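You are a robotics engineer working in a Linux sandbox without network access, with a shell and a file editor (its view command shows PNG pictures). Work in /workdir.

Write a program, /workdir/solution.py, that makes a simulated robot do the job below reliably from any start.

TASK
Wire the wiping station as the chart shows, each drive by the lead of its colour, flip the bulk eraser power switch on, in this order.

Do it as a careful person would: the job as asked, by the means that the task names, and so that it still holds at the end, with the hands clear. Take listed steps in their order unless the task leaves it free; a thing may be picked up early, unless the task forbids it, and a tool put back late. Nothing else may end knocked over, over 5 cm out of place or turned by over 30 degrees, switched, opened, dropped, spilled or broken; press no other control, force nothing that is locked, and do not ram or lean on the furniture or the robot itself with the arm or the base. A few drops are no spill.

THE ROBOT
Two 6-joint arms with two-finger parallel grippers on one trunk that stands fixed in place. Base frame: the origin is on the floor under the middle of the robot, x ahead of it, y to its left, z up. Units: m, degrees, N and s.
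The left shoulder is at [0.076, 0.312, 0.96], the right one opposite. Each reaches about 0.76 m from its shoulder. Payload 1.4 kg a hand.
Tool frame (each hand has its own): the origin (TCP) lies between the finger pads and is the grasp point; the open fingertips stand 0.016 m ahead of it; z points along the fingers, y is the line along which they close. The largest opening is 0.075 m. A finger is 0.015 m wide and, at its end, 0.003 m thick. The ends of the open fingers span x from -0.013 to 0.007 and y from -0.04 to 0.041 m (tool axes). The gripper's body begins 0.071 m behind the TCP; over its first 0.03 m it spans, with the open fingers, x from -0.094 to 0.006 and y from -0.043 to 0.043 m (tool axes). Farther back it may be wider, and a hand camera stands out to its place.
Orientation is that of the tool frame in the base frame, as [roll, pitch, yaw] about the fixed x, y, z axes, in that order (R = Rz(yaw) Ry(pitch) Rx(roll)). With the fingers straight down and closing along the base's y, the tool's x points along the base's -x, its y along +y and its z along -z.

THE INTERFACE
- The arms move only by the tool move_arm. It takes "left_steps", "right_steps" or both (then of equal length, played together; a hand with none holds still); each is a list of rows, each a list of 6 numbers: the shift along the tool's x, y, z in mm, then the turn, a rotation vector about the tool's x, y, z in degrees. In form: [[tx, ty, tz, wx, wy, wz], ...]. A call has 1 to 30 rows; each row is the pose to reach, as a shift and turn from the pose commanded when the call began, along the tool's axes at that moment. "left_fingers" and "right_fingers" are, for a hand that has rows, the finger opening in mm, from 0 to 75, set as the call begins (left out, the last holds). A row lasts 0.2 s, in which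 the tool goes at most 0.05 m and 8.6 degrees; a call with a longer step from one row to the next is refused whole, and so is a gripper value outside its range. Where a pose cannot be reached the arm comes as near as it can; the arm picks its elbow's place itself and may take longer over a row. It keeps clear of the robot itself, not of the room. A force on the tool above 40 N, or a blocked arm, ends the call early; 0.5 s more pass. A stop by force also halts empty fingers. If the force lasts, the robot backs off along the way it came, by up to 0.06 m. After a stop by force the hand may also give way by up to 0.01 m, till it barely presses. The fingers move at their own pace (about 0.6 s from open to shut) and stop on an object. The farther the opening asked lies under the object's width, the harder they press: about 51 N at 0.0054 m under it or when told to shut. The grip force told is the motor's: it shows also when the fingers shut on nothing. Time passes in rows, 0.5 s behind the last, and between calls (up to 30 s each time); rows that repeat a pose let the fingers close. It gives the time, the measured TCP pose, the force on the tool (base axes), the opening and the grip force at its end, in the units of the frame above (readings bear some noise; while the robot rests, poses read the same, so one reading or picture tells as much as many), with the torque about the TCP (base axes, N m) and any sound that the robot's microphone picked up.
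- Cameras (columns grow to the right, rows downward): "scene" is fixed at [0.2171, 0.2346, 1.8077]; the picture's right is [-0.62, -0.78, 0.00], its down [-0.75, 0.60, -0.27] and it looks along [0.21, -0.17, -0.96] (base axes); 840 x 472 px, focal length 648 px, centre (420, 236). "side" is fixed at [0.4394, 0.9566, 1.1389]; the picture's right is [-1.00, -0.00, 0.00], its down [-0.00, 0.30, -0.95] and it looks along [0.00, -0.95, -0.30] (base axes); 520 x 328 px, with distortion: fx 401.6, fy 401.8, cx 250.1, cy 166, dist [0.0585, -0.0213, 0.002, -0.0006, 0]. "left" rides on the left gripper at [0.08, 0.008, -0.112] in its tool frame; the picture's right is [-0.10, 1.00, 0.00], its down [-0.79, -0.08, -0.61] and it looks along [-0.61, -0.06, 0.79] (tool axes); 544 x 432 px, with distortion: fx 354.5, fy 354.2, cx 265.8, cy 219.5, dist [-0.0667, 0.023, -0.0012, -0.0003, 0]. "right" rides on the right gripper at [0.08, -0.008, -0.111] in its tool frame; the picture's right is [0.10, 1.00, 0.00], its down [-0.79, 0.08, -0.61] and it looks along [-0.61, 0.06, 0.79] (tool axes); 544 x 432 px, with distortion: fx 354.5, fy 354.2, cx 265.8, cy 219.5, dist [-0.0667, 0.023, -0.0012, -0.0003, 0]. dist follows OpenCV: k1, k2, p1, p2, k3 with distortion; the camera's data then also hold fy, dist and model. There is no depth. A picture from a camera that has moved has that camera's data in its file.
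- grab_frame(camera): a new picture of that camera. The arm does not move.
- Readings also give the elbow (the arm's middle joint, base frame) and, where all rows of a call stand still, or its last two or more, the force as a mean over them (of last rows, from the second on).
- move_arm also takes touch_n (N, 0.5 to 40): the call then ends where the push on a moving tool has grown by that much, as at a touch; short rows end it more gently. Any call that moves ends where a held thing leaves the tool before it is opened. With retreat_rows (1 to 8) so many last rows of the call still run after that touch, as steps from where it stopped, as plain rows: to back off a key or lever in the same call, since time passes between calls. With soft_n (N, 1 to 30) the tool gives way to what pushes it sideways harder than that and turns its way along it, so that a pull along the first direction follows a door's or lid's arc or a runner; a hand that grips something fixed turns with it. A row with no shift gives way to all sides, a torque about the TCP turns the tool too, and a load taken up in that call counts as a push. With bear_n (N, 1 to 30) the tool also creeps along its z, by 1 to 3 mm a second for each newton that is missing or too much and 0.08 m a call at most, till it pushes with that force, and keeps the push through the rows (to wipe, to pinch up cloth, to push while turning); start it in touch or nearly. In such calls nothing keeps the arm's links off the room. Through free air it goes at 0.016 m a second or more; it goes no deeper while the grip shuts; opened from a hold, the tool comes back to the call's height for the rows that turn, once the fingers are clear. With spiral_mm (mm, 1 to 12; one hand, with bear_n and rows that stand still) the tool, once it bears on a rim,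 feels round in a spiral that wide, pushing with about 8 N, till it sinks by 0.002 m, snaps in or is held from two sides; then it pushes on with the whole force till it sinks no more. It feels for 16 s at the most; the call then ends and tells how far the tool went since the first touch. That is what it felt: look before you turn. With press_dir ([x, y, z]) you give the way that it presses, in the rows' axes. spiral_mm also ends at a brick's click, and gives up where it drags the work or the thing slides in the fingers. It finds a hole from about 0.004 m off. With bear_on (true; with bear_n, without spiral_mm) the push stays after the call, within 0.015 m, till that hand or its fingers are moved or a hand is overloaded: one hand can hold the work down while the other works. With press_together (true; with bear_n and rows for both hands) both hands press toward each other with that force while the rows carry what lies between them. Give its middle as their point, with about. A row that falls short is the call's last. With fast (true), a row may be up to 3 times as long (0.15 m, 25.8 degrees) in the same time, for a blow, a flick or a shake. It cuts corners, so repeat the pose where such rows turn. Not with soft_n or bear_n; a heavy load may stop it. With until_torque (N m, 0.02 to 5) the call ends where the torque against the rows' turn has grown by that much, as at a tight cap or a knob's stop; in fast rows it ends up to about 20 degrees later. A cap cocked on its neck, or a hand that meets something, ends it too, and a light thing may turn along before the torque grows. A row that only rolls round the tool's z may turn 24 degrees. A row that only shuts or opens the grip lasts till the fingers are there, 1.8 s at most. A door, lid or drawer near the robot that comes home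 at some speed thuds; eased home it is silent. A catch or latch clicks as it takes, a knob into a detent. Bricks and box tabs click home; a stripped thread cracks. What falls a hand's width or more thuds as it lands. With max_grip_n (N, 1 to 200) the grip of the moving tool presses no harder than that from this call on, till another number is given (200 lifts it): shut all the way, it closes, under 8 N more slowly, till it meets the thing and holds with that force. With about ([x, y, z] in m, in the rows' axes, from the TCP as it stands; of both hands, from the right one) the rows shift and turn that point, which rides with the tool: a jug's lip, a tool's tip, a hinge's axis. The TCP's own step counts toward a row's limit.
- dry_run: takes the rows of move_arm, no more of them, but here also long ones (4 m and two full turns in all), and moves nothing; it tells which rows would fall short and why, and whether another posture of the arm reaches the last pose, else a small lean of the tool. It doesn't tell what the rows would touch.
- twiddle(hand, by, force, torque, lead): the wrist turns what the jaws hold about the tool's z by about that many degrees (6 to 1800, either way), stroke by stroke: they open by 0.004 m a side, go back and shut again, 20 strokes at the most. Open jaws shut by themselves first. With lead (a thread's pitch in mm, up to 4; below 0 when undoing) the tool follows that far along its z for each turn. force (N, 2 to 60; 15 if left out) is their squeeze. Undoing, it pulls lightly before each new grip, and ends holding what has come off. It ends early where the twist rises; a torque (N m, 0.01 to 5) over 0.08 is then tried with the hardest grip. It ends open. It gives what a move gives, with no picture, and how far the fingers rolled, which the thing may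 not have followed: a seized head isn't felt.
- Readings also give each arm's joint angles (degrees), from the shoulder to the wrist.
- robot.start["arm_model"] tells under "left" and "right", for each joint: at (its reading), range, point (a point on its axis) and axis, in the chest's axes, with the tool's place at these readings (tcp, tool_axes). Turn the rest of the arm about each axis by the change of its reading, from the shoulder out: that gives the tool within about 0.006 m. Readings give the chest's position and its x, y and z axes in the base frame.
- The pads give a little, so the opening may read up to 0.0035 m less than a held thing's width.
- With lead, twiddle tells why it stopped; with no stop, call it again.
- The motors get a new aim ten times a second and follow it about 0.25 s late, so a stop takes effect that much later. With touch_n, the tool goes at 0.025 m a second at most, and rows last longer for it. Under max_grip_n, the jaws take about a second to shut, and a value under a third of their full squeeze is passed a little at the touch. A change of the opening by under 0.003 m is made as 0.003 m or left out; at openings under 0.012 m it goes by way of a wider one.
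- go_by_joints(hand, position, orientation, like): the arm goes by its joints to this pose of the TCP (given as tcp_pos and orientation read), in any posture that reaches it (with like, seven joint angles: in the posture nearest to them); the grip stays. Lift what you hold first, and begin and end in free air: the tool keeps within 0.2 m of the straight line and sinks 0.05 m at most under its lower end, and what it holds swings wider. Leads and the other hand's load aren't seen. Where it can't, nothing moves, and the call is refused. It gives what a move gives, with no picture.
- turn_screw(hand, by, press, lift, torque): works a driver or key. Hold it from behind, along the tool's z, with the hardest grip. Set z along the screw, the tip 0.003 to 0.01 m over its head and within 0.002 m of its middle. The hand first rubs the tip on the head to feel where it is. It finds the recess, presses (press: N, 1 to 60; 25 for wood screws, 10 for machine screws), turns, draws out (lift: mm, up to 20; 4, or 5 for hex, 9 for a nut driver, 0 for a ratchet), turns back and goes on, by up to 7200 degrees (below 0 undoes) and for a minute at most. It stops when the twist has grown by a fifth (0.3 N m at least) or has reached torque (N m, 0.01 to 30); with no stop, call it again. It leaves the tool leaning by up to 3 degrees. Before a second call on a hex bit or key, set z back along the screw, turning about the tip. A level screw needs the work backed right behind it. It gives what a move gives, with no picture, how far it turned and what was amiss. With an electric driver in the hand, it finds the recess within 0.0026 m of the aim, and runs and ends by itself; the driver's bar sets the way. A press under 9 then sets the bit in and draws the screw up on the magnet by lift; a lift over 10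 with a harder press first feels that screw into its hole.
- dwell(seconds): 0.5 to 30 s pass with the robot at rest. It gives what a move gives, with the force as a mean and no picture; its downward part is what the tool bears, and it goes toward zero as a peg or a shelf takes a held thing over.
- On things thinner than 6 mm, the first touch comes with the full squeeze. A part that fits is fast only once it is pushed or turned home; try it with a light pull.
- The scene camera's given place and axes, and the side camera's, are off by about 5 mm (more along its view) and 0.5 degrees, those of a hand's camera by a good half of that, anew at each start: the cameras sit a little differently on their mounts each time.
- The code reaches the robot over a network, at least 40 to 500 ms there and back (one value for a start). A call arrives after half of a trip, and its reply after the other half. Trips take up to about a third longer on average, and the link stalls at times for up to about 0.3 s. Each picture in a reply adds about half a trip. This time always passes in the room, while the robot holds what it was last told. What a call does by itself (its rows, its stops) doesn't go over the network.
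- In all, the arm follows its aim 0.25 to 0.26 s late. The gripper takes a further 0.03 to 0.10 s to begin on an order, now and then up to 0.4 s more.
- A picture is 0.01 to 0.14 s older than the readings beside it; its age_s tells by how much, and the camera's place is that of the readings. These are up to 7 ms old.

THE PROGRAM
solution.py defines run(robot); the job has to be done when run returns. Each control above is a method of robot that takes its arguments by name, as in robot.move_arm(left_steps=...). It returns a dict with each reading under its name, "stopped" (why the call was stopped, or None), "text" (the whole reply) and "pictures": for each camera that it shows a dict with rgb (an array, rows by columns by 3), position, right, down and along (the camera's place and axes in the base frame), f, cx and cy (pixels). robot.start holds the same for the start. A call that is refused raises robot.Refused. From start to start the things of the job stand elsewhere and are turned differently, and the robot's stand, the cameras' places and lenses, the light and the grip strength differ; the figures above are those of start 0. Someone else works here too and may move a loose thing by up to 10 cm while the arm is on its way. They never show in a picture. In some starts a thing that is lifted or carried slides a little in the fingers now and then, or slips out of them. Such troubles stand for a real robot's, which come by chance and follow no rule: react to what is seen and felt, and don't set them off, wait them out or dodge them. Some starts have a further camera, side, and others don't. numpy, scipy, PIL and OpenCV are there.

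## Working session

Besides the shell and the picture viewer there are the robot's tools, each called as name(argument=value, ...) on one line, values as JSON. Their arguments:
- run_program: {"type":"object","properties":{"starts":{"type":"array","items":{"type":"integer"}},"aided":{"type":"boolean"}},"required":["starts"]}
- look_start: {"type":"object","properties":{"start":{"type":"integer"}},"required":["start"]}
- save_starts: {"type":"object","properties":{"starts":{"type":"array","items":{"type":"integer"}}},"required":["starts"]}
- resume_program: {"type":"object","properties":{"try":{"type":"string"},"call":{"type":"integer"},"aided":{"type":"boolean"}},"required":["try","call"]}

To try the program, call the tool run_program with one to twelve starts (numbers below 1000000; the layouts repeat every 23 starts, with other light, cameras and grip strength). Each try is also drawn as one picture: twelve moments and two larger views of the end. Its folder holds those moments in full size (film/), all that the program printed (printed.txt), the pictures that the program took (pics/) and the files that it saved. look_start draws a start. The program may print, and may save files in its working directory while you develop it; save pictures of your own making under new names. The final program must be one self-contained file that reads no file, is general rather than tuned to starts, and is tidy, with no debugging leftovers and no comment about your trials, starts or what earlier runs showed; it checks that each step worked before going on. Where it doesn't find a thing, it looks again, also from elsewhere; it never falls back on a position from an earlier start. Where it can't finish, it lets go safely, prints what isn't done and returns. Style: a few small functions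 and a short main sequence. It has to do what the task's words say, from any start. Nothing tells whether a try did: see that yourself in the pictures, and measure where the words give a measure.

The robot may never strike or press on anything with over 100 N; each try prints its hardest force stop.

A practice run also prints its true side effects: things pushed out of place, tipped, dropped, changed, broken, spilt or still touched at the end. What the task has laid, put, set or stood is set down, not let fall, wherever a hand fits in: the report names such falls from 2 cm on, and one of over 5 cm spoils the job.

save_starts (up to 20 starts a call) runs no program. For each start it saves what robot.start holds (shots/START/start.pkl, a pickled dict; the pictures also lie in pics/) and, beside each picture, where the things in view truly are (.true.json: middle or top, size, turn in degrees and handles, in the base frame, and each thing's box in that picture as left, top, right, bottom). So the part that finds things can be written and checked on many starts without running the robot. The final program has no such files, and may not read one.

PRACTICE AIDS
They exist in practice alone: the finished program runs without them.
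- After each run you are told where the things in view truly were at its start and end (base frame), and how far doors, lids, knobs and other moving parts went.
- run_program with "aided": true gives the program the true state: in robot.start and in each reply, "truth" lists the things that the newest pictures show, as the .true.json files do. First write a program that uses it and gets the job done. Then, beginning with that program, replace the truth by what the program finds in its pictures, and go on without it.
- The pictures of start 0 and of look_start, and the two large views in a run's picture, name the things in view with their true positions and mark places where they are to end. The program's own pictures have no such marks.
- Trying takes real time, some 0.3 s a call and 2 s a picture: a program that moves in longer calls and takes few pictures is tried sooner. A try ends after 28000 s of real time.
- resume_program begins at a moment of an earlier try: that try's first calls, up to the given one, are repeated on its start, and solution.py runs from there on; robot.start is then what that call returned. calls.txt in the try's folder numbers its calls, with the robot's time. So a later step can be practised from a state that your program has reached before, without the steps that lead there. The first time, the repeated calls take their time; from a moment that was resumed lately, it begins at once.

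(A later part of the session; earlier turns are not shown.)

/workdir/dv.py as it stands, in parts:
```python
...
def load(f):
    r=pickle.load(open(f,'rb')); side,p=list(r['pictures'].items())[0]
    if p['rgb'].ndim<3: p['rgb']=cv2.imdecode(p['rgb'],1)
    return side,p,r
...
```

run_program(starts=[200,201,202,203,204,205,206,207,208,209,210,211])

```text
start 200: the program ran to its end; ended at 1029 s after 478 calls; force stops 0; side effects: none; picture: runs/037_start200/film.png
truly, at the start (base frame, m): red drive lead middle [0.657, 0.371, 0.743]; red drive plug middle [0.627, 0.27, 0.745], turned 177.0 degrees; red drive plug middle [0.677, 0.268, 0.745], turned 177.0 degrees; yellow drive lead middle [0.376, 0.383, 0.743]; yellow drive plug middle [0.39, 0.279, 0.745], turned -159.0 degrees; yellow drive plug middle [0.437, 0.297, 0.745], turned -159.0 degrees; green drive lead middle [0.552, 0.363, 0.743]; green drive plug middle [0.504, 0.27, 0.745], turned 166.0 degrees; green drive plug middle [0.552, 0.258, 0.745], turned 166.0 degrees; blue drive lead middle [0.565, -0.283, 0.743]; blue drive plug middle [0.587, -0.179, 0.745], turned -25.0 degrees; blue drive plug middle [0.632, -0.201, 0.745], turned -25.0 degrees; white drive lead middle [0.428, -0.295, 0.743]; white drive plug middle [0.384, -0.199, 0.745], turned 11.0 degrees; white drive plug middle [0.433, -0.19, 0.745], turned 11.0 degrees; orange drive lead middle [0.53, -0.302, 0.744]
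truly, at the end (base frame, m): red drive lead middle [0.542, 0.094, 0.882]; red drive plug middle [0.565, 0.165, 0.857], turned 90.0 degrees; red drive plug middle [0.456, 0.083, 0.781], turned 95.0 degrees; yellow drive lead middle [0.528, 0.096, 0.856]; yellow drive plug middle [0.566, 0.121, 0.857], turned 90.0 degrees; yellow drive plug middle [0.447, 0.159, 0.781], turned 95.0 degrees; green drive lead middle [0.557, 0.012, 0.872]; green drive plug middle [0.567, 0.077, 0.857], turned 91.0 degrees; green drive plug middle [0.465, 0.008, 0.781], turned 95.0 degrees; blue drive lead middle [0.508, 0.024, 0.85]; blue drive plug middle [0.451, 0.121, 0.781], turned 97.0 degrees; blue drive plug middle [0.568, 0.033, 0.857], turned 90.0 degrees; white drive lead middle [0.561, -0.059, 0.837]; white drive plug middle [0.469, -0.029, 0.781], turned 96.0 degrees; white drive plug middle [0.569, -0.011, 0.857], turned 89.0 degrees; orange drive lead middle [0.545, 0.023, 0.887]

start 201: the program ran to its end; ended at 832 s after 433 calls; force stops 0; side effects: none; picture: runs/037_start201/film.png
truly, at the start (base frame, m): red drive lead middle [0.576, 0.413, 0.743]; red drive plug middle [0.549, 0.31, 0.745], turned 179.0 degrees; red drive plug middle [0.599, 0.31, 0.745], turned 179.0 degrees; yellow drive lead middle [0.331, 0.368, 0.742]; yellow drive plug middle [0.355, 0.265, 0.745], turned -153.0 degrees; yellow drive plug middle [0.399, 0.288, 0.745], turned -153.0 degrees; green drive lead middle [0.446, 0.333, 0.743]; green drive plug middle [0.453, 0.228, 0.745], turned -162.0 degrees; green drive plug middle [0.501, 0.243, 0.745], turned -162.0 degrees; blue drive lead middle [0.628, -0.307, 0.743]; blue drive plug middle [0.566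, -0.221, 0.745], turned 22.0 degrees; blue drive plug middle [0.612, -0.202, 0.745], turned 22.0 degrees; white drive lead middle [0.377, -0.243, 0.743]; white drive plug middle [0.388, -0.138, 0.745], turned -20.0 degrees; white drive plug middle [0.435, -0.155, 0.745], turned -20.0 degrees; orange drive lead middle [0.532, -0.245, 0.743]
truly, at the end (base frame, m): red drive lead middle [0.535, 0.094, 0.883]; red drive plug middle [0.555, 0.162, 0.857], turned 94.0 degrees; red drive plug middle [0.447, 0.076, 0.781], turned 97.0 degrees; yellow drive lead middle [0.522, 0.095, 0.862]; yellow drive plug middle [0.437, 0.151, 0.781], turned -84.0 degrees; yellow drive plug middle [0.559, 0.118, 0.857], turned -85.0 degrees; green drive lead middle [0.555, 0.014, 0.865]; green drive plug middle [0.563, 0.075, 0.857], turned 95.0 degrees; green drive plug middle [0.458, 0.001, 0.781], turned 96.0 degrees; blue drive lead middle [0.519, 0.025, 0.847]; blue drive plug middle [0.442, 0.113, 0.781], turned 98.0 degrees; blue drive plug middle [0.568, 0.031, 0.857], turned 95.0 degrees; white drive lead middle [0.561, -0.061, 0.844]; white drive plug middle [0.464, -0.036, 0.781], turned 98.0 degrees; white drive plug middle [0.572, -0.011, 0.86], turned 96.0 degrees; orange drive lead middle [0.528, -0.05, 0.833]

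start 202: the program ran to its end; ended at 966 s after 472 calls; force stops 0; side effects: none; picture: runs/037_start202/film.png
truly, at the start (base frame, m): red drive lead middle [0.618, 0.358, 0.743]; red drive plug middle [0.614, 0.252, 0.745], turned -169.0 degrees; red drive plug middle [0.663, 0.262, 0.745], turned -169.0 degrees; yellow drive lead middle [0.356, 0.332, 0.743]; yellow drive plug middle [0.391, 0.232, 0.745], turned -147.0 degrees; yellow drive plug middle [0.433, 0.26, 0.745], turned -147.0 degrees; green drive lead middle [0.49, 0.34, 0.743]; green drive plug middle [0.493, 0.235, 0.745], turned -164.0 degrees; green drive plug middle [0.542, 0.248, 0.745], turned -164.0 degrees; blue drive lead middle [0.601, -0.272, 0.744]; blue drive plug middle [0.604, -0.17, 0.745], turned -18.0 degrees; blue drive plug middle [0.65, -0.176, 0.745], turned -17.0 degrees; white drive lead middle [0.401, -0.29, 0.743]; white drive plug middle [0.356, -0.194, 0.745], turned 11.0 degrees; white drive plug middle [0.405, -0.185, 0.745], turned 11.0 degrees; orange drive lead middle [0.532, -0.254, 0.743]
truly, at the end (base frame, m): red drive lead middle [0.534, 0.092, 0.882]; red drive plug middle [0.571, 0.157, 0.858], turned 85.0 degrees; red drive plug middle [0.441, 0.091, 0.781], turned 89.0 degrees; yellow drive lead middle [0.52, 0.094, 0.858]; yellow drive plug middle [0.44, 0.167, 0.781], turned -90.0 degrees; yellow drive plug middle [0.567, 0.114, 0.857], turned -96.0 degrees; green drive lead middle [0.539, 0.007, 0.872]; green drive plug middle [0.563, 0.07, 0.857], turned 85.0 degrees; green drive plug middle [0.443, 0.015, 0.781], turned 89.0 degrees; blue drive lead middle [0.496, 0.029, 0.848]; blue drive plug middle [0.441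, 0.129, 0.781], turned 91.0 degrees; blue drive plug middle [0.56, 0.028, 0.857], turned 83.0 degrees; white drive lead middle [0.536, -0.063, 0.835]; white drive plug middle [0.444, -0.022, 0.781], turned 91.0 degrees; white drive plug middle [0.556, -0.016, 0.857], turned 84.0 degrees; orange drive lead middle [0.523, 0.019, 0.894]

start 203: the program ran to its end; ended at 881 s after 442 calls; force stops 0; side effects: none; picture: runs/037_start203/film.png
truly, at the start (base frame, m): red drive lead middle [0.593, 0.364, 0.744]; red drive plug middle [0.581, 0.257, 0.745], turned -172.0 degrees; red drive plug middle [0.63, 0.268, 0.745], turned -173.0 degrees; yellow drive lead middle [0.439, 0.352, 0.743]; yellow drive plug middle [0.381, 0.264, 0.745], turned 160.0 degrees; yellow drive plug middle [0.429, 0.247, 0.745], turned 161.0 degrees; green drive lead middle [0.531, 0.386, 0.743]; green drive plug middle [0.484, 0.29, 0.745], turned 167.0 degrees; green drive plug middle [0.528, 0.284, 0.745], turned 163.0 degrees; blue drive lead middle [0.641, -0.302, 0.743]; blue drive plug middle [0.581, -0.215, 0.745], turned 21.0 degrees; blue drive plug middle [0.628, -0.198, 0.745], turned 21.0 degrees; white drive lead middle [0.335, -0.236, 0.742]; white drive plug middle [0.365, -0.135, 0.745], turned -30.0 degrees; white drive plug middle [0.408, -0.16, 0.745], turned -30.0 degrees; orange drive lead middle [0.542, -0.225, 0.743]
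truly, at the end (base frame, m): red drive lead middle [0.553, 0.1, 0.871]; red drive plug middle [0.573, 0.167, 0.857], turned 93.0 degrees; red drive plug middle [0.46, 0.097, 0.781], turned 90.0 degrees; yellow drive lead middle [0.544, 0.106, 0.838]; yellow drive plug middle [0.576, 0.123, 0.857], turned 93.0 degrees; yellow drive plug middle [0.458, 0.173, 0.781], turned 90.0 degrees; green drive lead middle [0.534, 0.104, 0.851]; green drive plug middle [0.462, 0.021, 0.781], turned 93.0 degrees; green drive plug middle [0.578, 0.079, 0.857], turned 94.0 degrees; blue drive lead middle [0.518, 0.037, 0.852]; blue drive plug middle [0.459, 0.135, 0.781], turned 92.0 degrees; blue drive plug middle [0.581, 0.036, 0.857], turned 93.0 degrees; white drive lead middle [0.56, -0.055, 0.837]; white drive plug middle [0.584, -0.008, 0.857], turned -88.0 degrees; white drive plug middle [0.463, -0.017, 0.781], turned -89.0 degrees; orange drive lead middle [0.549, 0.03, 0.886]

start 204: the program ran to its end; ended at 832 s after 417 calls; force stops 0; side effects: none; picture: runs/037_start204/film.png
truly, at the start (base frame, m): red drive lead middle [0.609, 0.396, 0.743]; red drive plug middle [0.583, 0.293, 0.745], turned 177.0 degrees; red drive plug middle [0.633, 0.294, 0.745], turned -180.0 degrees; yellow drive lead middle [0.367, 0.344, 0.743]; yellow drive plug middle [0.378, 0.239, 0.745], turned -160.0 degrees; yellow drive plug middle [0.425, 0.256, 0.745], turned -160.0 degrees; green drive lead middle [0.542, 0.363, 0.743]; green drive plug middle [0.487, 0.274, 0.745], turned 161.0 degrees; green drive plug middle [0.534, 0.257, 0.745], turned 162.0 degrees; blue drive lead middle [0.626, -0.294, 0.743]; blue drive plug middle [0.588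, -0.195, 0.745], turned 8.0 degrees; blue drive plug middle [0.638, -0.189, 0.745], turned 8.0 degrees; white drive lead middle [0.379, -0.246, 0.743]; white drive plug middle [0.373, -0.14, 0.745], turned -10.0 degrees; white drive plug middle [0.422, -0.149, 0.745], turned -10.0 degrees; orange drive lead middle [0.487, -0.238, 0.743]
truly, at the end (base frame, m): red drive lead middle [0.532, 0.111, 0.88]; red drive plug middle [0.558, 0.178, 0.857], turned 93.0 degrees; red drive plug middle [0.44, 0.101, 0.781], turned 95.0 degrees; yellow drive lead middle [0.521, 0.202, 0.843]; yellow drive plug middle [0.431, 0.177, 0.781], turned -84.0 degrees; yellow drive plug middle [0.561, 0.135, 0.857], turned -88.0 degrees; green drive lead middle [0.545, 0.027, 0.871]; green drive plug middle [0.563, 0.091, 0.857], turned 93.0 degrees; green drive plug middle [0.45, 0.025, 0.781], turned 95.0 degrees; blue drive lead middle [0.503, 0.045, 0.846]; blue drive plug middle [0.436, 0.139, 0.781], turned 97.0 degrees; blue drive plug middle [0.565, 0.047, 0.857], turned 92.0 degrees; white drive lead middle [0.551, -0.043, 0.832]; white drive plug middle [0.455, -0.012, 0.781], turned 97.0 degrees; white drive plug middle [0.568, 0.003, 0.857], turned 92.0 degrees; orange drive lead middle [0.512, -0.035, 0.84]

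start 205: the program ran to its end; ended at 857 s after 424 calls; force stops 0; side effects: none; picture: runs/037_start205/film.png
truly, at the start (base frame, m): red drive lead middle [0.522, 0.425, 0.743]; red drive plug middle [0.503, 0.321, 0.745], turned -177.0 degrees; red drive plug middle [0.553, 0.324, 0.745], turned -177.0 degrees; yellow drive lead middle [0.441, 0.347, 0.743]; yellow drive plug middle [0.384, 0.258, 0.745], turned 161.0 degrees; yellow drive plug middle [0.432, 0.242, 0.745], turned 161.0 degrees; green drive lead middle [0.537, 0.356, 0.748]; green drive plug middle [0.506, 0.258, 0.745], turned 175.0 degrees; green drive plug middle [0.556, 0.253, 0.745], turned 175.0 degrees; blue drive lead middle [0.603, -0.262, 0.743]; blue drive plug middle [0.599, -0.157, 0.745], turned -12.0 degrees; blue drive plug middle [0.648, -0.167, 0.745], turned -12.0 degrees; white drive lead middle [0.394, -0.252, 0.743]; white drive plug middle [0.375, -0.148, 0.745], turned -4.0 degrees; white drive plug middle [0.425, -0.151, 0.745], turned -4.0 degrees; orange drive lead middle [0.504, -0.276, 0.743]
truly, at the end (base frame, m): red drive lead middle [0.557, 0.084, 0.883]; red drive plug middle [0.585, 0.144, 0.857], turned 89.0 degrees; red drive plug middle [0.47, 0.086, 0.781], turned 91.0 degrees; yellow drive lead middle [0.557, 0.176, 0.85]; yellow drive plug middle [0.585, 0.101, 0.857], turned 89.0 degrees; yellow drive plug middle [0.466, 0.162, 0.781], turned 92.0 degrees; green drive lead middle [0.568, -0.011, 0.862]; green drive plug middle [0.474, 0.01, 0.782], turned -89.0 degrees; green drive plug middle [0.585, 0.056, 0.857], turned -91.0 degrees; blue drive lead middle [0.531, 0.018, 0.844]; blue drive plug middle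 [0.468, 0.124, 0.781], turned 92.0 degrees; blue drive plug middle [0.584, 0.012, 0.857], turned 88.0 degrees; white drive lead middle [0.55, -0.083, 0.869]; white drive plug middle [0.477, -0.028, 0.781], turned 93.0 degrees; white drive plug middle [0.584, -0.031, 0.857], turned 89.0 degrees; orange drive lead middle [0.561, 0.01, 0.885]

start 206: the program ran to its end; ended at 2518 s after 1201 calls; force stops 1, the hardest at 40 N; side effects: wiping eraser tipped; picture: runs/037_start206/film.png
truly, at the start (base frame, m): red drive lead middle [0.699, 0.335, 0.744]; red drive plug middle [0.648, 0.248, 0.745], turned 156.0 degrees; red drive plug middle [0.694, 0.227, 0.745], turned 156.0 degrees; yellow drive lead middle [0.382, 0.357, 0.743]; yellow drive plug middle [0.348, 0.257, 0.745], turned 175.0 degrees; yellow drive plug middle [0.398, 0.252, 0.745], turned 175.0 degrees; green drive lead middle [0.548, 0.359, 0.743]; green drive plug middle [0.502, 0.264, 0.745], turned 168.0 degrees; green drive plug middle [0.551, 0.253, 0.745], turned 168.0 degrees; blue drive lead middle [0.673, -0.23, 0.743]; blue drive plug middle [0.629, -0.134, 0.745], turned 11.0 degrees; blue drive plug middle [0.678, -0.125, 0.745], turned 11.0 degrees; white drive lead middle [0.415, -0.263, 0.743]; white drive plug middle [0.386, -0.162, 0.745], turned 2.0 degrees; white drive plug middle [0.436, -0.16, 0.745], turned 2.0 degrees; orange drive lead middle [0.573, -0.21, 0.743]
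truly, at the end (base frame, m): red drive lead middle [0.394, 0.115, 0.839]; red drive plug middle [0.544, 0.163, 0.857], turned 57.0 degrees; red drive plug middle [0.275, 0.069, 0.757], turned 14.0 degrees; yellow drive lead middle [0.419, 0.064, 0.878]; yellow drive plug middle [0.521, 0.126, 0.857], turned 57.0 degrees; yellow drive plug middle [0.323, 0.078, 0.816], turned 14.0 degrees; green drive lead middle [0.344, 0.079, 0.812]; green drive plug middle [0.228, 0.056, 0.7], turned 12.0 degrees; green drive plug middle [0.496, 0.089, 0.858], turned 58.0 degrees; blue drive lead middle [0.492, 0.411, 0.771]; blue drive plug middle [0.478, 0.306, 0.745], turned 20.0 degrees; blue drive plug middle [0.544, 0.419, 0.748], turned -75.0 degrees; white drive lead middle [0.485, 0.352, 0.772]; white drive plug middle [0.436, 0.302, 0.745], turned 16.0 degrees; white drive plug middle [0.519, 0.342, 0.75], turned -92.0 degrees; orange drive lead middle [0.328, 0.034, 0.828]
Not done: the leads white are not wired, and the switch is still off.

start 207: the program ran to its end; ended at 960 s after 475 calls; force stops 0; side effects: none; picture: runs/037_start207/film.png
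truly, at the start (base frame, m): red drive lead middle [0.563, 0.369, 0.743]; red drive plug middle [0.567, 0.264, 0.745], turned -164.0 degrees; red drive plug middle [0.615, 0.277, 0.745], turned -164.0 degrees; yellow drive lead middle [0.392, 0.394, 0.743]; yellow drive plug middle [0.383, 0.289, 0.745], turned -172.0 degrees; yellow drive plug middle [0.432, 0.297, 0.745], turned -172.0 degrees; green drive lead middle [0.453, 0.286, 0.743]; green drive plug middle [0.382, 0.205, 0.745], turned -178.0 degrees; green drive plug middle [0.432, 0.206, 0.745], turned -178.0 degrees; blue drive lead middle [0.476, -0.345, 0.743]; blue drive plug middle [0.451, -0.242, 0.745], turned 0.0 degrees; blue drive plug middle [0.501, -0.242, 0.745], turned 0.0 degrees; white drive lead middle [0.407, -0.271, 0.743]; white drive plug middle [0.374, -0.171, 0.745], turned 4.0 degrees; white drive plug middle [0.424, -0.167, 0.745], turned 4.0 degrees; orange drive lead middle [0.477, -0.259, 0.747]
truly, at the end (base frame, m): red drive lead middle [0.569, 0.082, 0.873]; red drive plug middle [0.588, 0.159, 0.857], turned 90.0 degrees; red drive plug middle [0.479, 0.068, 0.781], turned 84.0 degrees; yellow drive lead middle [0.57, 0.091, 0.869]; yellow drive plug middle [0.588, 0.116, 0.857], turned 90.0 degrees; yellow drive plug middle [0.486, 0.143, 0.781], turned 83.0 degrees; green drive lead middle [0.558, 0.01, 0.829]; green drive plug middle [0.589, 0.072, 0.857], turned -91.0 degrees; green drive plug middle [0.472, -0.008, 0.781], turned 86.0 degrees; blue drive lead middle [0.563, 0.093, 0.89]; blue drive plug middle [0.588, 0.028, 0.857], turned 91.0 degrees; blue drive plug middle [0.482, 0.106, 0.781], turned 84.0 degrees; white drive lead middle [0.552, 0.013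, 0.866]; white drive plug middle [0.588, -0.016, 0.857], turned 91.0 degrees; white drive plug middle [0.47, -0.045, 0.781], turned 87.0 degrees; orange drive lead middle [0.562, 0.013, 0.885]

start 208: the program ran to its end; ended at 875 s after 429 calls; force stops 0; side effects: none; picture: runs/037_start208/film.png
truly, at the start (base frame, m): red drive lead middle [0.468, 0.415, 0.744]; red drive plug middle [0.456, 0.31, 0.745], turned -172.0 degrees; red drive plug middle [0.506, 0.317, 0.745], turned -173.0 degrees; yellow drive lead middle [0.385, 0.335, 0.743]; yellow drive plug middle [0.36, 0.233, 0.745], turned 180.0 degrees; yellow drive plug middle [0.41, 0.233, 0.745], turned 180.0 degrees; green drive lead middle [0.501, 0.346, 0.743]; green drive plug middle [0.476, 0.244, 0.745], turned 179.0 degrees; green drive plug middle [0.525, 0.243, 0.745], turned 179.0 degrees; blue drive lead middle [0.606, -0.21, 0.744]; blue drive plug middle [0.615, -0.104, 0.745], turned -17.0 degrees; blue drive plug middle [0.662, -0.122, 0.745], turned -19.0 degrees; white drive lead middle [0.415, -0.297, 0.743]; white drive plug middle [0.377, -0.199, 0.745], turned 7.0 degrees; white drive plug middle [0.427, -0.193, 0.745], turned 7.0 degrees; orange drive lead middle [0.551, -0.244, 0.743]
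truly, at the end (base frame, m): red drive lead middle [0.534, 0.106, 0.879]; red drive plug middle [0.56, 0.179, 0.857], turned 92.0 degrees; red drive plug middle [0.442, 0.083, 0.781], turned 99.0 degrees; yellow drive lead middle [0.523, 0.107, 0.852]; yellow drive plug middle [0.562, 0.135, 0.857], turned 92.0 degrees; yellow drive plug middle [0.427, 0.157, 0.781], turned 99.0 degrees; green drive lead middle [0.551, 0.024, 0.871]; green drive plug middle [0.565, 0.091, 0.857], turned 92.0 degrees; green drive plug middle [0.456, 0.008, 0.781], turned 99.0 degrees; blue drive lead middle [0.513, 0.034, 0.847]; blue drive plug middle [0.435, 0.12, 0.781], turned 99.0 degrees; blue drive plug middle [0.567, 0.047, 0.857], turned 91.0 degrees; white drive lead middle [0.563, -0.045, 0.838]; white drive plug middle [0.464, -0.029, 0.781], turned 101.0 degrees; white drive plug middle [0.569, 0.004, 0.859], turned 93.0 degrees; orange drive lead middle [0.52, -0.044, 0.84]

start 209: the program ran to its end; ended at 972 s after 493 calls; force stops 0; side effects: none; picture: runs/037_start209/film.png
truly, at the start (base frame, m): red drive lead middle [0.711, 0.342, 0.743]; red drive plug middle [0.643, 0.261, 0.745], turned 154.0 degrees; red drive plug middle [0.688, 0.239, 0.745], turned 154.0 degrees; yellow drive lead middle [0.331, 0.212, 0.742]; yellow drive plug middle [0.351, 0.109, 0.745], turned -155.0 degrees; yellow drive plug middle [0.396, 0.129, 0.745], turned -155.0 degrees; green drive lead middle [0.464, 0.334, 0.743]; green drive plug middle [0.488, 0.231, 0.745], turned -153.0 degrees; green drive plug middle [0.533, 0.254, 0.745], turned -153.0 degrees; blue drive lead middle [0.483, -0.321, 0.744]; blue drive plug middle [0.457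, -0.218, 0.745], turned 1.0 degrees; blue drive plug middle [0.507, -0.218, 0.745], turned 0.0 degrees; white drive lead middle [0.367, -0.188, 0.743]; white drive plug middle [0.337, -0.087, 0.745], turned 2.0 degrees; white drive plug middle [0.387, -0.085, 0.745], turned 2.0 degrees; orange drive lead middle [0.462, -0.248, 0.743]
truly, at the end (base frame, m): red drive lead middle [0.564, 0.086, 0.881]; red drive plug middle [0.594, 0.165, 0.857], turned 84.0 degrees; red drive plug middle [0.476, 0.077, 0.781], turned 89.0 degrees; yellow drive lead middle [0.564, 0.149, 0.866]; yellow drive plug middle [0.59, 0.121, 0.857], turned -97.0 degrees; yellow drive plug middle [0.475, 0.153, 0.781], turned -91.0 degrees; green drive lead middle [0.572, 0.009, 0.875]; green drive plug middle [0.587, 0.077, 0.857], turned 85.0 degrees; green drive plug middle [0.477, 0.001, 0.781], turned 89.0 degrees; blue drive lead middle [0.523, 0.022, 0.849]; blue drive plug middle [0.583, 0.033, 0.857], turned -96.0 degrees; blue drive plug middle [0.476, 0.115, 0.781], turned -90.0 degrees; white drive lead middle [0.57, -0.067, 0.843]; white drive plug middle [0.579, -0.011, 0.857], turned -96.0 degrees; white drive plug middle [0.478, -0.037, 0.781], turned -89.0 degrees; orange drive lead middle [0.558, 0.019, 0.888]

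start 210: the program ran to its end; ended at 977 s after 499 calls; force stops 0; side effects: none; picture: runs/037_start210/film.png
truly, at the start (base frame, m): red drive lead middle [0.568, 0.417, 0.743]; red drive plug middle [0.542, 0.315, 0.745], turned 180.0 degrees; red drive plug middle [0.592, 0.314, 0.745], turned 180.0 degrees; yellow drive lead middle [0.393, 0.347, 0.744]; yellow drive plug middle [0.346, 0.25, 0.745], turned 165.0 degrees; yellow drive plug middle [0.397, 0.244, 0.745], turned 165.0 degrees; green drive lead middle [0.447, 0.4, 0.743]; green drive plug middle [0.451, 0.301, 0.746], turned -159.0 degrees; green drive plug middle [0.499, 0.303, 0.745], turned -163.0 degrees; blue drive lead middle [0.659, -0.221, 0.743]; blue drive plug middle [0.586, -0.144, 0.745], turned 30.0 degrees; blue drive plug middle [0.629, -0.119, 0.745], turned 30.0 degrees; white drive lead middle [0.385, -0.27, 0.743]; white drive plug middle [0.351, -0.17, 0.745], turned 5.0 degrees; white drive plug middle [0.401, -0.166, 0.745], turned 5.0 degrees; orange drive lead middle [0.492, -0.229, 0.743]
truly, at the end (base frame, m): red drive lead middle [0.557, 0.1, 0.878]; red drive plug middle [0.576, 0.171, 0.857], turned 83.0 degrees; red drive plug middle [0.464, 0.085, 0.781], turned 86.0 degrees; yellow drive lead middle [0.541, 0.103, 0.865]; yellow drive plug middle [0.572, 0.127, 0.857], turned 83.0 degrees; yellow drive plug middle [0.466, 0.161, 0.781], turned 87.0 degrees; green drive lead middle [0.55, 0.015, 0.874]; green drive plug middle [0.567, 0.083, 0.857], turned 83.0 degrees; green drive plug middle [0.461, 0.009, 0.781], turned 87.0 degrees; blue drive lead middle [0.508, 0.028, 0.851]; blue drive plug middle [0.466, 0.123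, 0.781], turned 88.0 degrees; blue drive plug middle [0.563, 0.04, 0.857], turned 83.0 degrees; white drive lead middle [0.55, -0.06, 0.841]; white drive plug middle [0.461, -0.029, 0.781], turned 88.0 degrees; white drive plug middle [0.559, -0.004, 0.857], turned 83.0 degrees; orange drive lead middle [0.544, 0.027, 0.881]

start 211: the program ran to its end; ended at 867 s after 423 calls; force stops 0; side effects: none; picture: runs/037_start211/film.png
truly, at the start (base frame, m): red drive lead middle [0.599, 0.374, 0.743]; red drive plug middle [0.564, 0.275, 0.745], turned 174.0 degrees; red drive plug middle [0.614, 0.27, 0.745], turned 174.0 degrees; yellow drive lead middle [0.393, 0.376, 0.743]; yellow drive plug middle [0.361, 0.275, 0.745], turned 176.0 degrees; yellow drive plug middle [0.411, 0.272, 0.745], turned 176.0 degrees; green drive lead middle [0.481, 0.391, 0.743]; green drive plug middle [0.458, 0.288, 0.745], turned -180.0 degrees; green drive plug middle [0.508, 0.289, 0.745], turned -180.0 degrees; blue drive lead middle [0.607, -0.291, 0.743]; blue drive plug middle [0.578, -0.19, 0.745], turned 3.0 degrees; blue drive plug middle [0.628, -0.188, 0.745], turned 3.0 degrees; white drive lead middle [0.35, -0.23, 0.743]; white drive plug middle [0.343, -0.125, 0.745], turned -10.0 degrees; white drive plug middle [0.393, -0.134, 0.745], turned -10.0 degrees; orange drive lead middle [0.514, -0.268, 0.743]
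truly, at the end (base frame, m): red drive lead middle [0.559, 0.088, 0.885]; red drive plug middle [0.575, 0.157, 0.857], turned 96.0 degrees; red drive plug middle [0.474, 0.074, 0.781], turned 88.0 degrees; yellow drive lead middle [0.558, 0.089, 0.857]; yellow drive plug middle [0.58, 0.113, 0.857], turned 96.0 degrees; yellow drive plug middle [0.476, 0.15, 0.781], turned 87.0 degrees; green drive lead middle [0.526, 0.089, 0.85]; green drive plug middle [0.473, -0.001, 0.781], turned 90.0 degrees; green drive plug middle [0.585, 0.069, 0.857], turned 98.0 degrees; blue drive lead middle [0.556, 0.091, 0.893]; blue drive plug middle [0.589, 0.025, 0.857], turned 96.0 degrees; blue drive plug middle [0.476, 0.113, 0.781], turned 89.0 degrees; white drive lead middle [0.547, 0.015, 0.881]; white drive plug middle [0.472, -0.038, 0.782], turned -91.0 degrees; white drive plug middle [0.594, -0.018, 0.857], turned -83.0 degrees; orange drive lead middle [0.563, 0.015, 0.887]
```

```bash
cd /workdir; md5sum solution.py old/solution_clean1.py; ls runs/037_start206 runs/037_start206/film; ls runs/037_start206/pics | wc -l; head -5 runs/037_start206/calls.txt | cut -c1-250; for d in runs/037_start*; do echo $d $(wc -c < $d/printed.txt) $(grep -c snap $d/calls.txt) $(grep -c click $d/calls.txt); done
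```

```text
7153c5221639182582f5113c893abff0  solution.py
7153c5221639182582f5113c893abff0  old/solution_clean1.py
runs/037_start206:
calls.txt
film
film.png
pics
printed.txt
solution.py

runs/037_start206/film:
00_0s.png
01_48s.png
02_133s.png
03_216s.png
04_351s.png
05_672s.png
06_834s.png
07_1142s.png
08_1417s.png
09_1746s.png
10_2387s.png
11_2518s.png
822
1 0.9 s go_by_joints
2 1.8 s go_by_joints
3 3.5 s move_arm
4 5.8 s move_arm
5 6.0 s grab_frame
runs/037_start200 0 0 0
runs/037_start201 0 0 0
runs/037_start202 0 0 0
runs/037_start203 0 0 0
runs/037_start204 0 0 0
runs/037_start205 0 0 0
runs/037_start206 70 0 0
runs/037_start207 0 0 0
runs/037_start208 0 0 0
runs/037_start209 0 0 0
runs/037_start210 0 0 0
runs/037_start211 0 0 0
```

View /workdir/runs/037_start206/film.png

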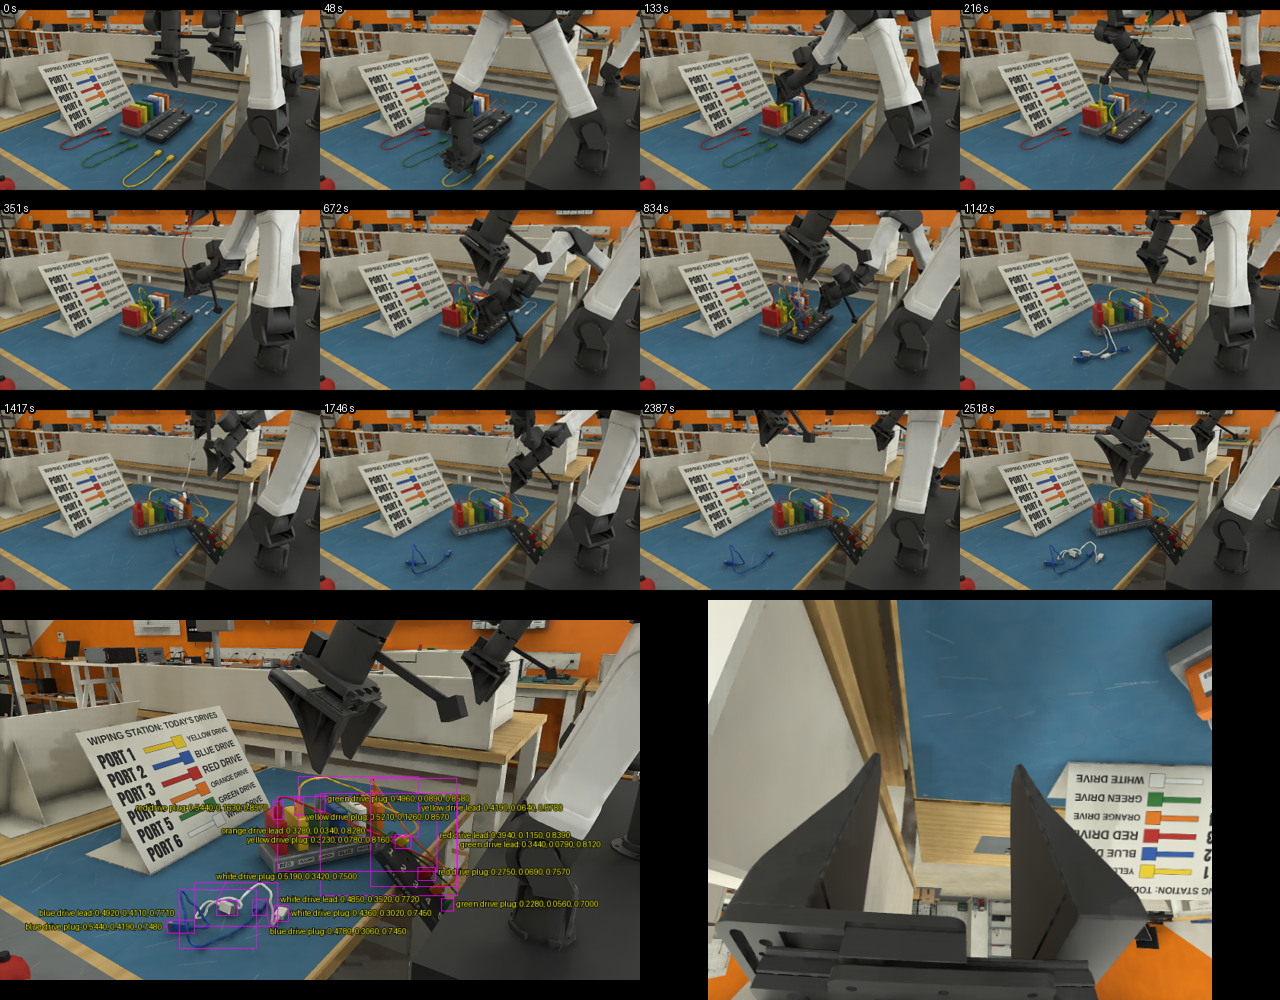

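```bash
cd /workdir; ls runs/037_start206/pics | head -12; cat runs/037_start206/pics/$(ls runs/037_start206/pics | grep json | sed -n 30p) | tr -d '\n ' | cut -c1-600; echo; cat > tmp/cl.py <<'E'
import sys,glob,json,re,numpy as np
d,a,b=sys.argv[1],float(sys.argv[2]),float(sys.argv[3])
calls=[l.split() for l in open(d+'/calls.txt')]
js=sorted(f for f in glob.glob(d+'/pics/*.json') if 'true' not in f)
js=[f for f in js if not f.split('/')[-1].startswith('000')]
k=0; out=''
for c in calls:
    t=float(c[1])
    if c[3]=='grab_frame':
        f=js[k] if k<len(js) else None; k+=1
        if a<=t<=b and f:
            j=json.load(open(f)); print(out,'|',c[0],t,f.split('/')[-1][:-5],np.round(j['position'],3),np.round(j['along'],2)); 
        out=''
    else: out+=c[3][0]
E
python3 tmp/cl.py runs/037_start206 690 1150
```

```text
000_left.json
000_left.png
000_right.json
000_right.png
000_scene.json
000_scene.png
000_side.json
000_side.png
006_left.json
006_left.png
008_left.json
008_left.png
{"position":[0.2777,0.1749,0.8335],"right":[-0.0477,0.9976,-0.0501],"down":[-0.1186,0.0441,0.992],"along":[0.9918,0.0533,0.1162],"f":354.5,"cx":265.8,"cy":219.5,"fy":354.2,"dist":[-0.0667,0.023,-0.0012,-0.0003,0],"model":"radial","age_s":0.043}

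mmmmmmmdmmd | 355 709.1 1233_right [ 0.427 -0.203  1.012] [-0.27  0.96 -0.12]
m | 357 715.4 1235_right [ 0.208 -0.146  1.014] [ 0.63  0.77 -0.13]
mm | 360 724.4 1237_right [ 0.23  -0.122  0.98 ] [ 0.64  0.75 -0.16]
mmmd | 365 734.4 1239_right [ 0.454 -0.172  0.987] [-0.25  0.96 -0.12]
m | 367 740.4 1241_right [ 0.49  -0.204  1.034] [-0.24  0.96 -0.12]
mm | 370 749.7 1243_right [ 0.27  -0.146  1.024] [ 0.63  0.77 -0.13]
mmm | 374 755.5 1245_right [ 0.236 -0.173  0.975] [ 0.65  0.75 -0.15]
mm | 377 759.8 1247_right [ 0.456 -0.23   0.978] [-0.25  0.96 -0.12]
m | 379 761.3 1249_right [ 0.458 -0.201  1.   ] [-0.26  0.96 -0.11]
m | 381 765.8 1251_right [ 0.239 -0.145  0.993] [ 0.63  0.76 -0.13]
m | 383 770.4 1258_left [0.249 0.043 1.032] [ 0.86 -0.08 -0.51]
m | 385 774.6 1260_left [0.25  0.042 1.033] [ 0.86 -0.08 -0.5 ]
mmmmm | 391 785.8 1262_left [0.237 0.077 1.043] [ 0.87 -0.06 -0.49]
m | 393 787.2 1264_left [0.236 0.077 1.043] [ 0.87 -0.06 -0.49]
m | 395 791.8 1266_left [0.26  0.003 1.025] [ 0.86 -0.09 -0.49]
m | 397 796.4 1268_left [0.26  0.003 1.026] [ 0.86 -0.08 -0.5 ]
m | 399 800.9 1271_left [0.246 0.036 1.073] [ 0.87 -0.07 -0.48]
m | 401 804.1 1273_left [0.246 0.035 1.073] [ 0.87 -0.07 -0.48]
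mm | 404 807.2 132_right [ 0.454 -0.203  0.999] [-0.26  0.96 -0.12]
m | 406 808.7 134_right [ 0.24  -0.146  0.994] [ 0.63  0.77 -0.14]
m | 408 813.1 138_right [ 0.295 -0.079  0.872] [0.69 0.71 0.14]
m | 410 816.4 144_left [0.431 0.258 0.993] [-0.16 -0.98 -0.12]
m | 412 819.6 146_left [0.221 0.181 0.996] [ 0.7  -0.71 -0.1 ]
mm | 415 822.9 150_left [0.296 0.119 0.88 ] [ 0.71 -0.68  0.19]
m | 417 824.3 153_right [0.365 0.081 0.9  ] [0.99 0.04 0.1 ]
m | 419 828.7 155_right [0.414 0.082 0.882] [0.99 0.05 0.11]
m | 421 831.9 157_right [0.417 0.085 0.863] [0.99 0.07 0.11]
mmmm | 426 839.3 160_right [0.412 0.086 0.859] [0.99 0.05 0.12]
m | 428 840.5 166_left [0.269 0.024 0.823] [ 0.99 -0.03  0.12]
mmmmmmm | 436 854.5 169_left [0.315 0.028 0.802] [ 0.99 -0.02  0.13]
m | 438 855.7 171_left [0.323 0.026 0.788] [ 0.99 -0.05  0.13]
mmmmgmmmmmmd | 451 880.1 173_left [0.314 0.026 0.785] [ 0.99 -0.04  0.13]
m | 453 886.6 179_left [0.495 0.451 1.05 ] [ 0.   -0.52 -0.85]
m | 455 892.4 181_left [0.495 0.452 1.05 ] [ 0.   -0.52 -0.85]
m | 457 898.2 183_left [0.571 0.246 0.845] [ 0.63  0.75 -0.21]
m | 459 904.1 197_right [ 0.453 -0.201  0.999] [-0.26  0.96 -0.12]
m | 461 910.2 199_right [ 0.24  -0.146  0.994] [ 0.63  0.77 -0.13]
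m | 463 915.0 203_right [ 0.275 -0.067  0.84 ] [0.73 0.67 0.13]
m | 465 920.6 208_left [0.43  0.261 0.996] [-0.16 -0.98 -0.12]
m | 467 926.9 210_left [0.223 0.181 0.995] [ 0.7  -0.71 -0.1 ]
m | 469 933.4 214_left [0.265 0.075 0.881] [ 0.88 -0.44  0.18]
m | 471 940.7 217_left [0.357 0.185 0.889] [ 0.99 -0.05  0.1 ]
m | 473 947.7 219_left [0.41  0.185 0.876] [ 0.99 -0.03  0.13]
m | 475 953.5 221_left [0.414 0.185 0.86 ] [ 0.99 -0.04  0.14]
m | 477 960.1 223_left [0.413 0.182 0.86 ] [ 0.99 -0.05  0.14]
mmmmmm | 484 978.8 226_left [0.406 0.181 0.856] [ 0.99 -0.03  0.15]
m | 486 980.7 228_left [0.407 0.183 0.856] [ 0.99 -0.04  0.15]
m | 488 982.8 230_left [0.408 0.183 0.857] [ 0.99 -0.05  0.12]
m | 490 984.7 236_right [0.279 0.102 0.829] [0.99 0.05 0.12]
m | 492 987.0 238_right [0.318 0.092 0.806] [0.99 0.04 0.11]
m | 494 988.5 241_right [0.323 0.096 0.787] [0.99 0.06 0.11]
m | 496 990.7 243_right [0.321 0.099 0.787] [0.99 0.06 0.11]
m | 498 992.8 245_right [0.322 0.098 0.787] [0.99 0.06 0.11]
mm | 501 998.7 247_right [0.317 0.099 0.783] [0.99 0.05 0.12]
m | 503 1000.6 253_left [0.494 0.451 1.05 ] [-0.   -0.52 -0.85]
mm | 506 1006.8 255_left [0.494 0.452 1.051] [ 0.   -0.52 -0.85]
m | 508 1008.9 258_right [ 0.491 -0.379  1.054] [-0.02  0.52 -0.85]
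m | 510 1011.1 260_right [ 0.491 -0.38   1.055] [-0.01  0.52 -0.85]
mmmmmmmmmmdmmd | 525 1040.6 262_right [ 0.522 -0.122  0.931] [ 0.15 -0.58 -0.8 ]
m | 527 1046.2 275_left [0.43  0.261 0.994] [-0.16 -0.98 -0.12]
m | 529 1051.2 278_left [0.223 0.181 0.996] [ 0.7  -0.71 -0.11]
m | 531 1057.4 281_left [0.285 0.126 0.879] [ 0.7  -0.69  0.17]
m | 533 1062.3 286_right [ 0.454 -0.201  0.998] [-0.25  0.96 -0.12]
m | 535 1068.5 289_right [ 0.24  -0.146  0.995] [ 0.63  0.77 -0.13]
m | 537 1073.9 292_right [ 0.282 -0.054  0.878] [0.84 0.53 0.15]
m | 539 1079.7 295_right [ 0.361 -0.053  0.893] [1.   0.05 0.08]
m | 541 1084.8 297_right [ 0.411 -0.051  0.878] [0.99 0.05 0.1 ]
m | 543 1093.1 299_right [ 0.419 -0.049  0.86 ] [0.99 0.06 0.1 ]
m | 545 1099.8 301_right [ 0.42  -0.047  0.86 ] [0.99 0.06 0.11]
m | 547 1106.0 304_right [ 0.414 -0.046  0.855] [0.99 0.05 0.12]
m | 549 1113.7 310_left [0.27  0.062 0.823] [ 0.99 -0.04  0.13]
m | 551 1121.3 312_left [0.313 0.069 0.802] [ 0.99 -0.03  0.13]
mmmmmm | 558 1138.8 314_left [0.318 0.065 0.788] [ 0.99 -0.05  0.13]
m | 560 1140.3 316_left [0.309 0.065 0.786] [ 0.99 -0.05  0.12]
m | 562 1142.5 322_right [ 0.492 -0.379  1.052] [-0.02  0.52 -0.85]
m | 564 1144.0 324_right [ 0.492 -0.379  1.053] [-0.02  0.52 -0.85]
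m | 566 1146.5 326_right [ 0.534 -0.111  0.851] [ 0.65 -0.73 -0.23]
m | 568 1148.0 339_left [0.429 0.26  0.995] [-0.16 -0.98 -0.12]
```

```bash
cd /workdir; md5sum solution.py old/solution_clean1.py; ls runs | tail -15; ls runs/037_start206 | head; wc -l runs/037_start206/calls.txt; nproc
```

```text
7153c5221639182582f5113c893abff0  solution.py
7153c5221639182582f5113c893abff0  old/solution_clean1.py
036_start48
036_start60
036_start64
037_start200
037_start201
037_start202
037_start203
037_start204
037_start205
037_start206
037_start207
037_start208
037_start209
037_start210
037_start211
calls.txt
film
film.png
pics
printed.txt
solution.py
1201 runs/037_start206/calls.txt
2
```

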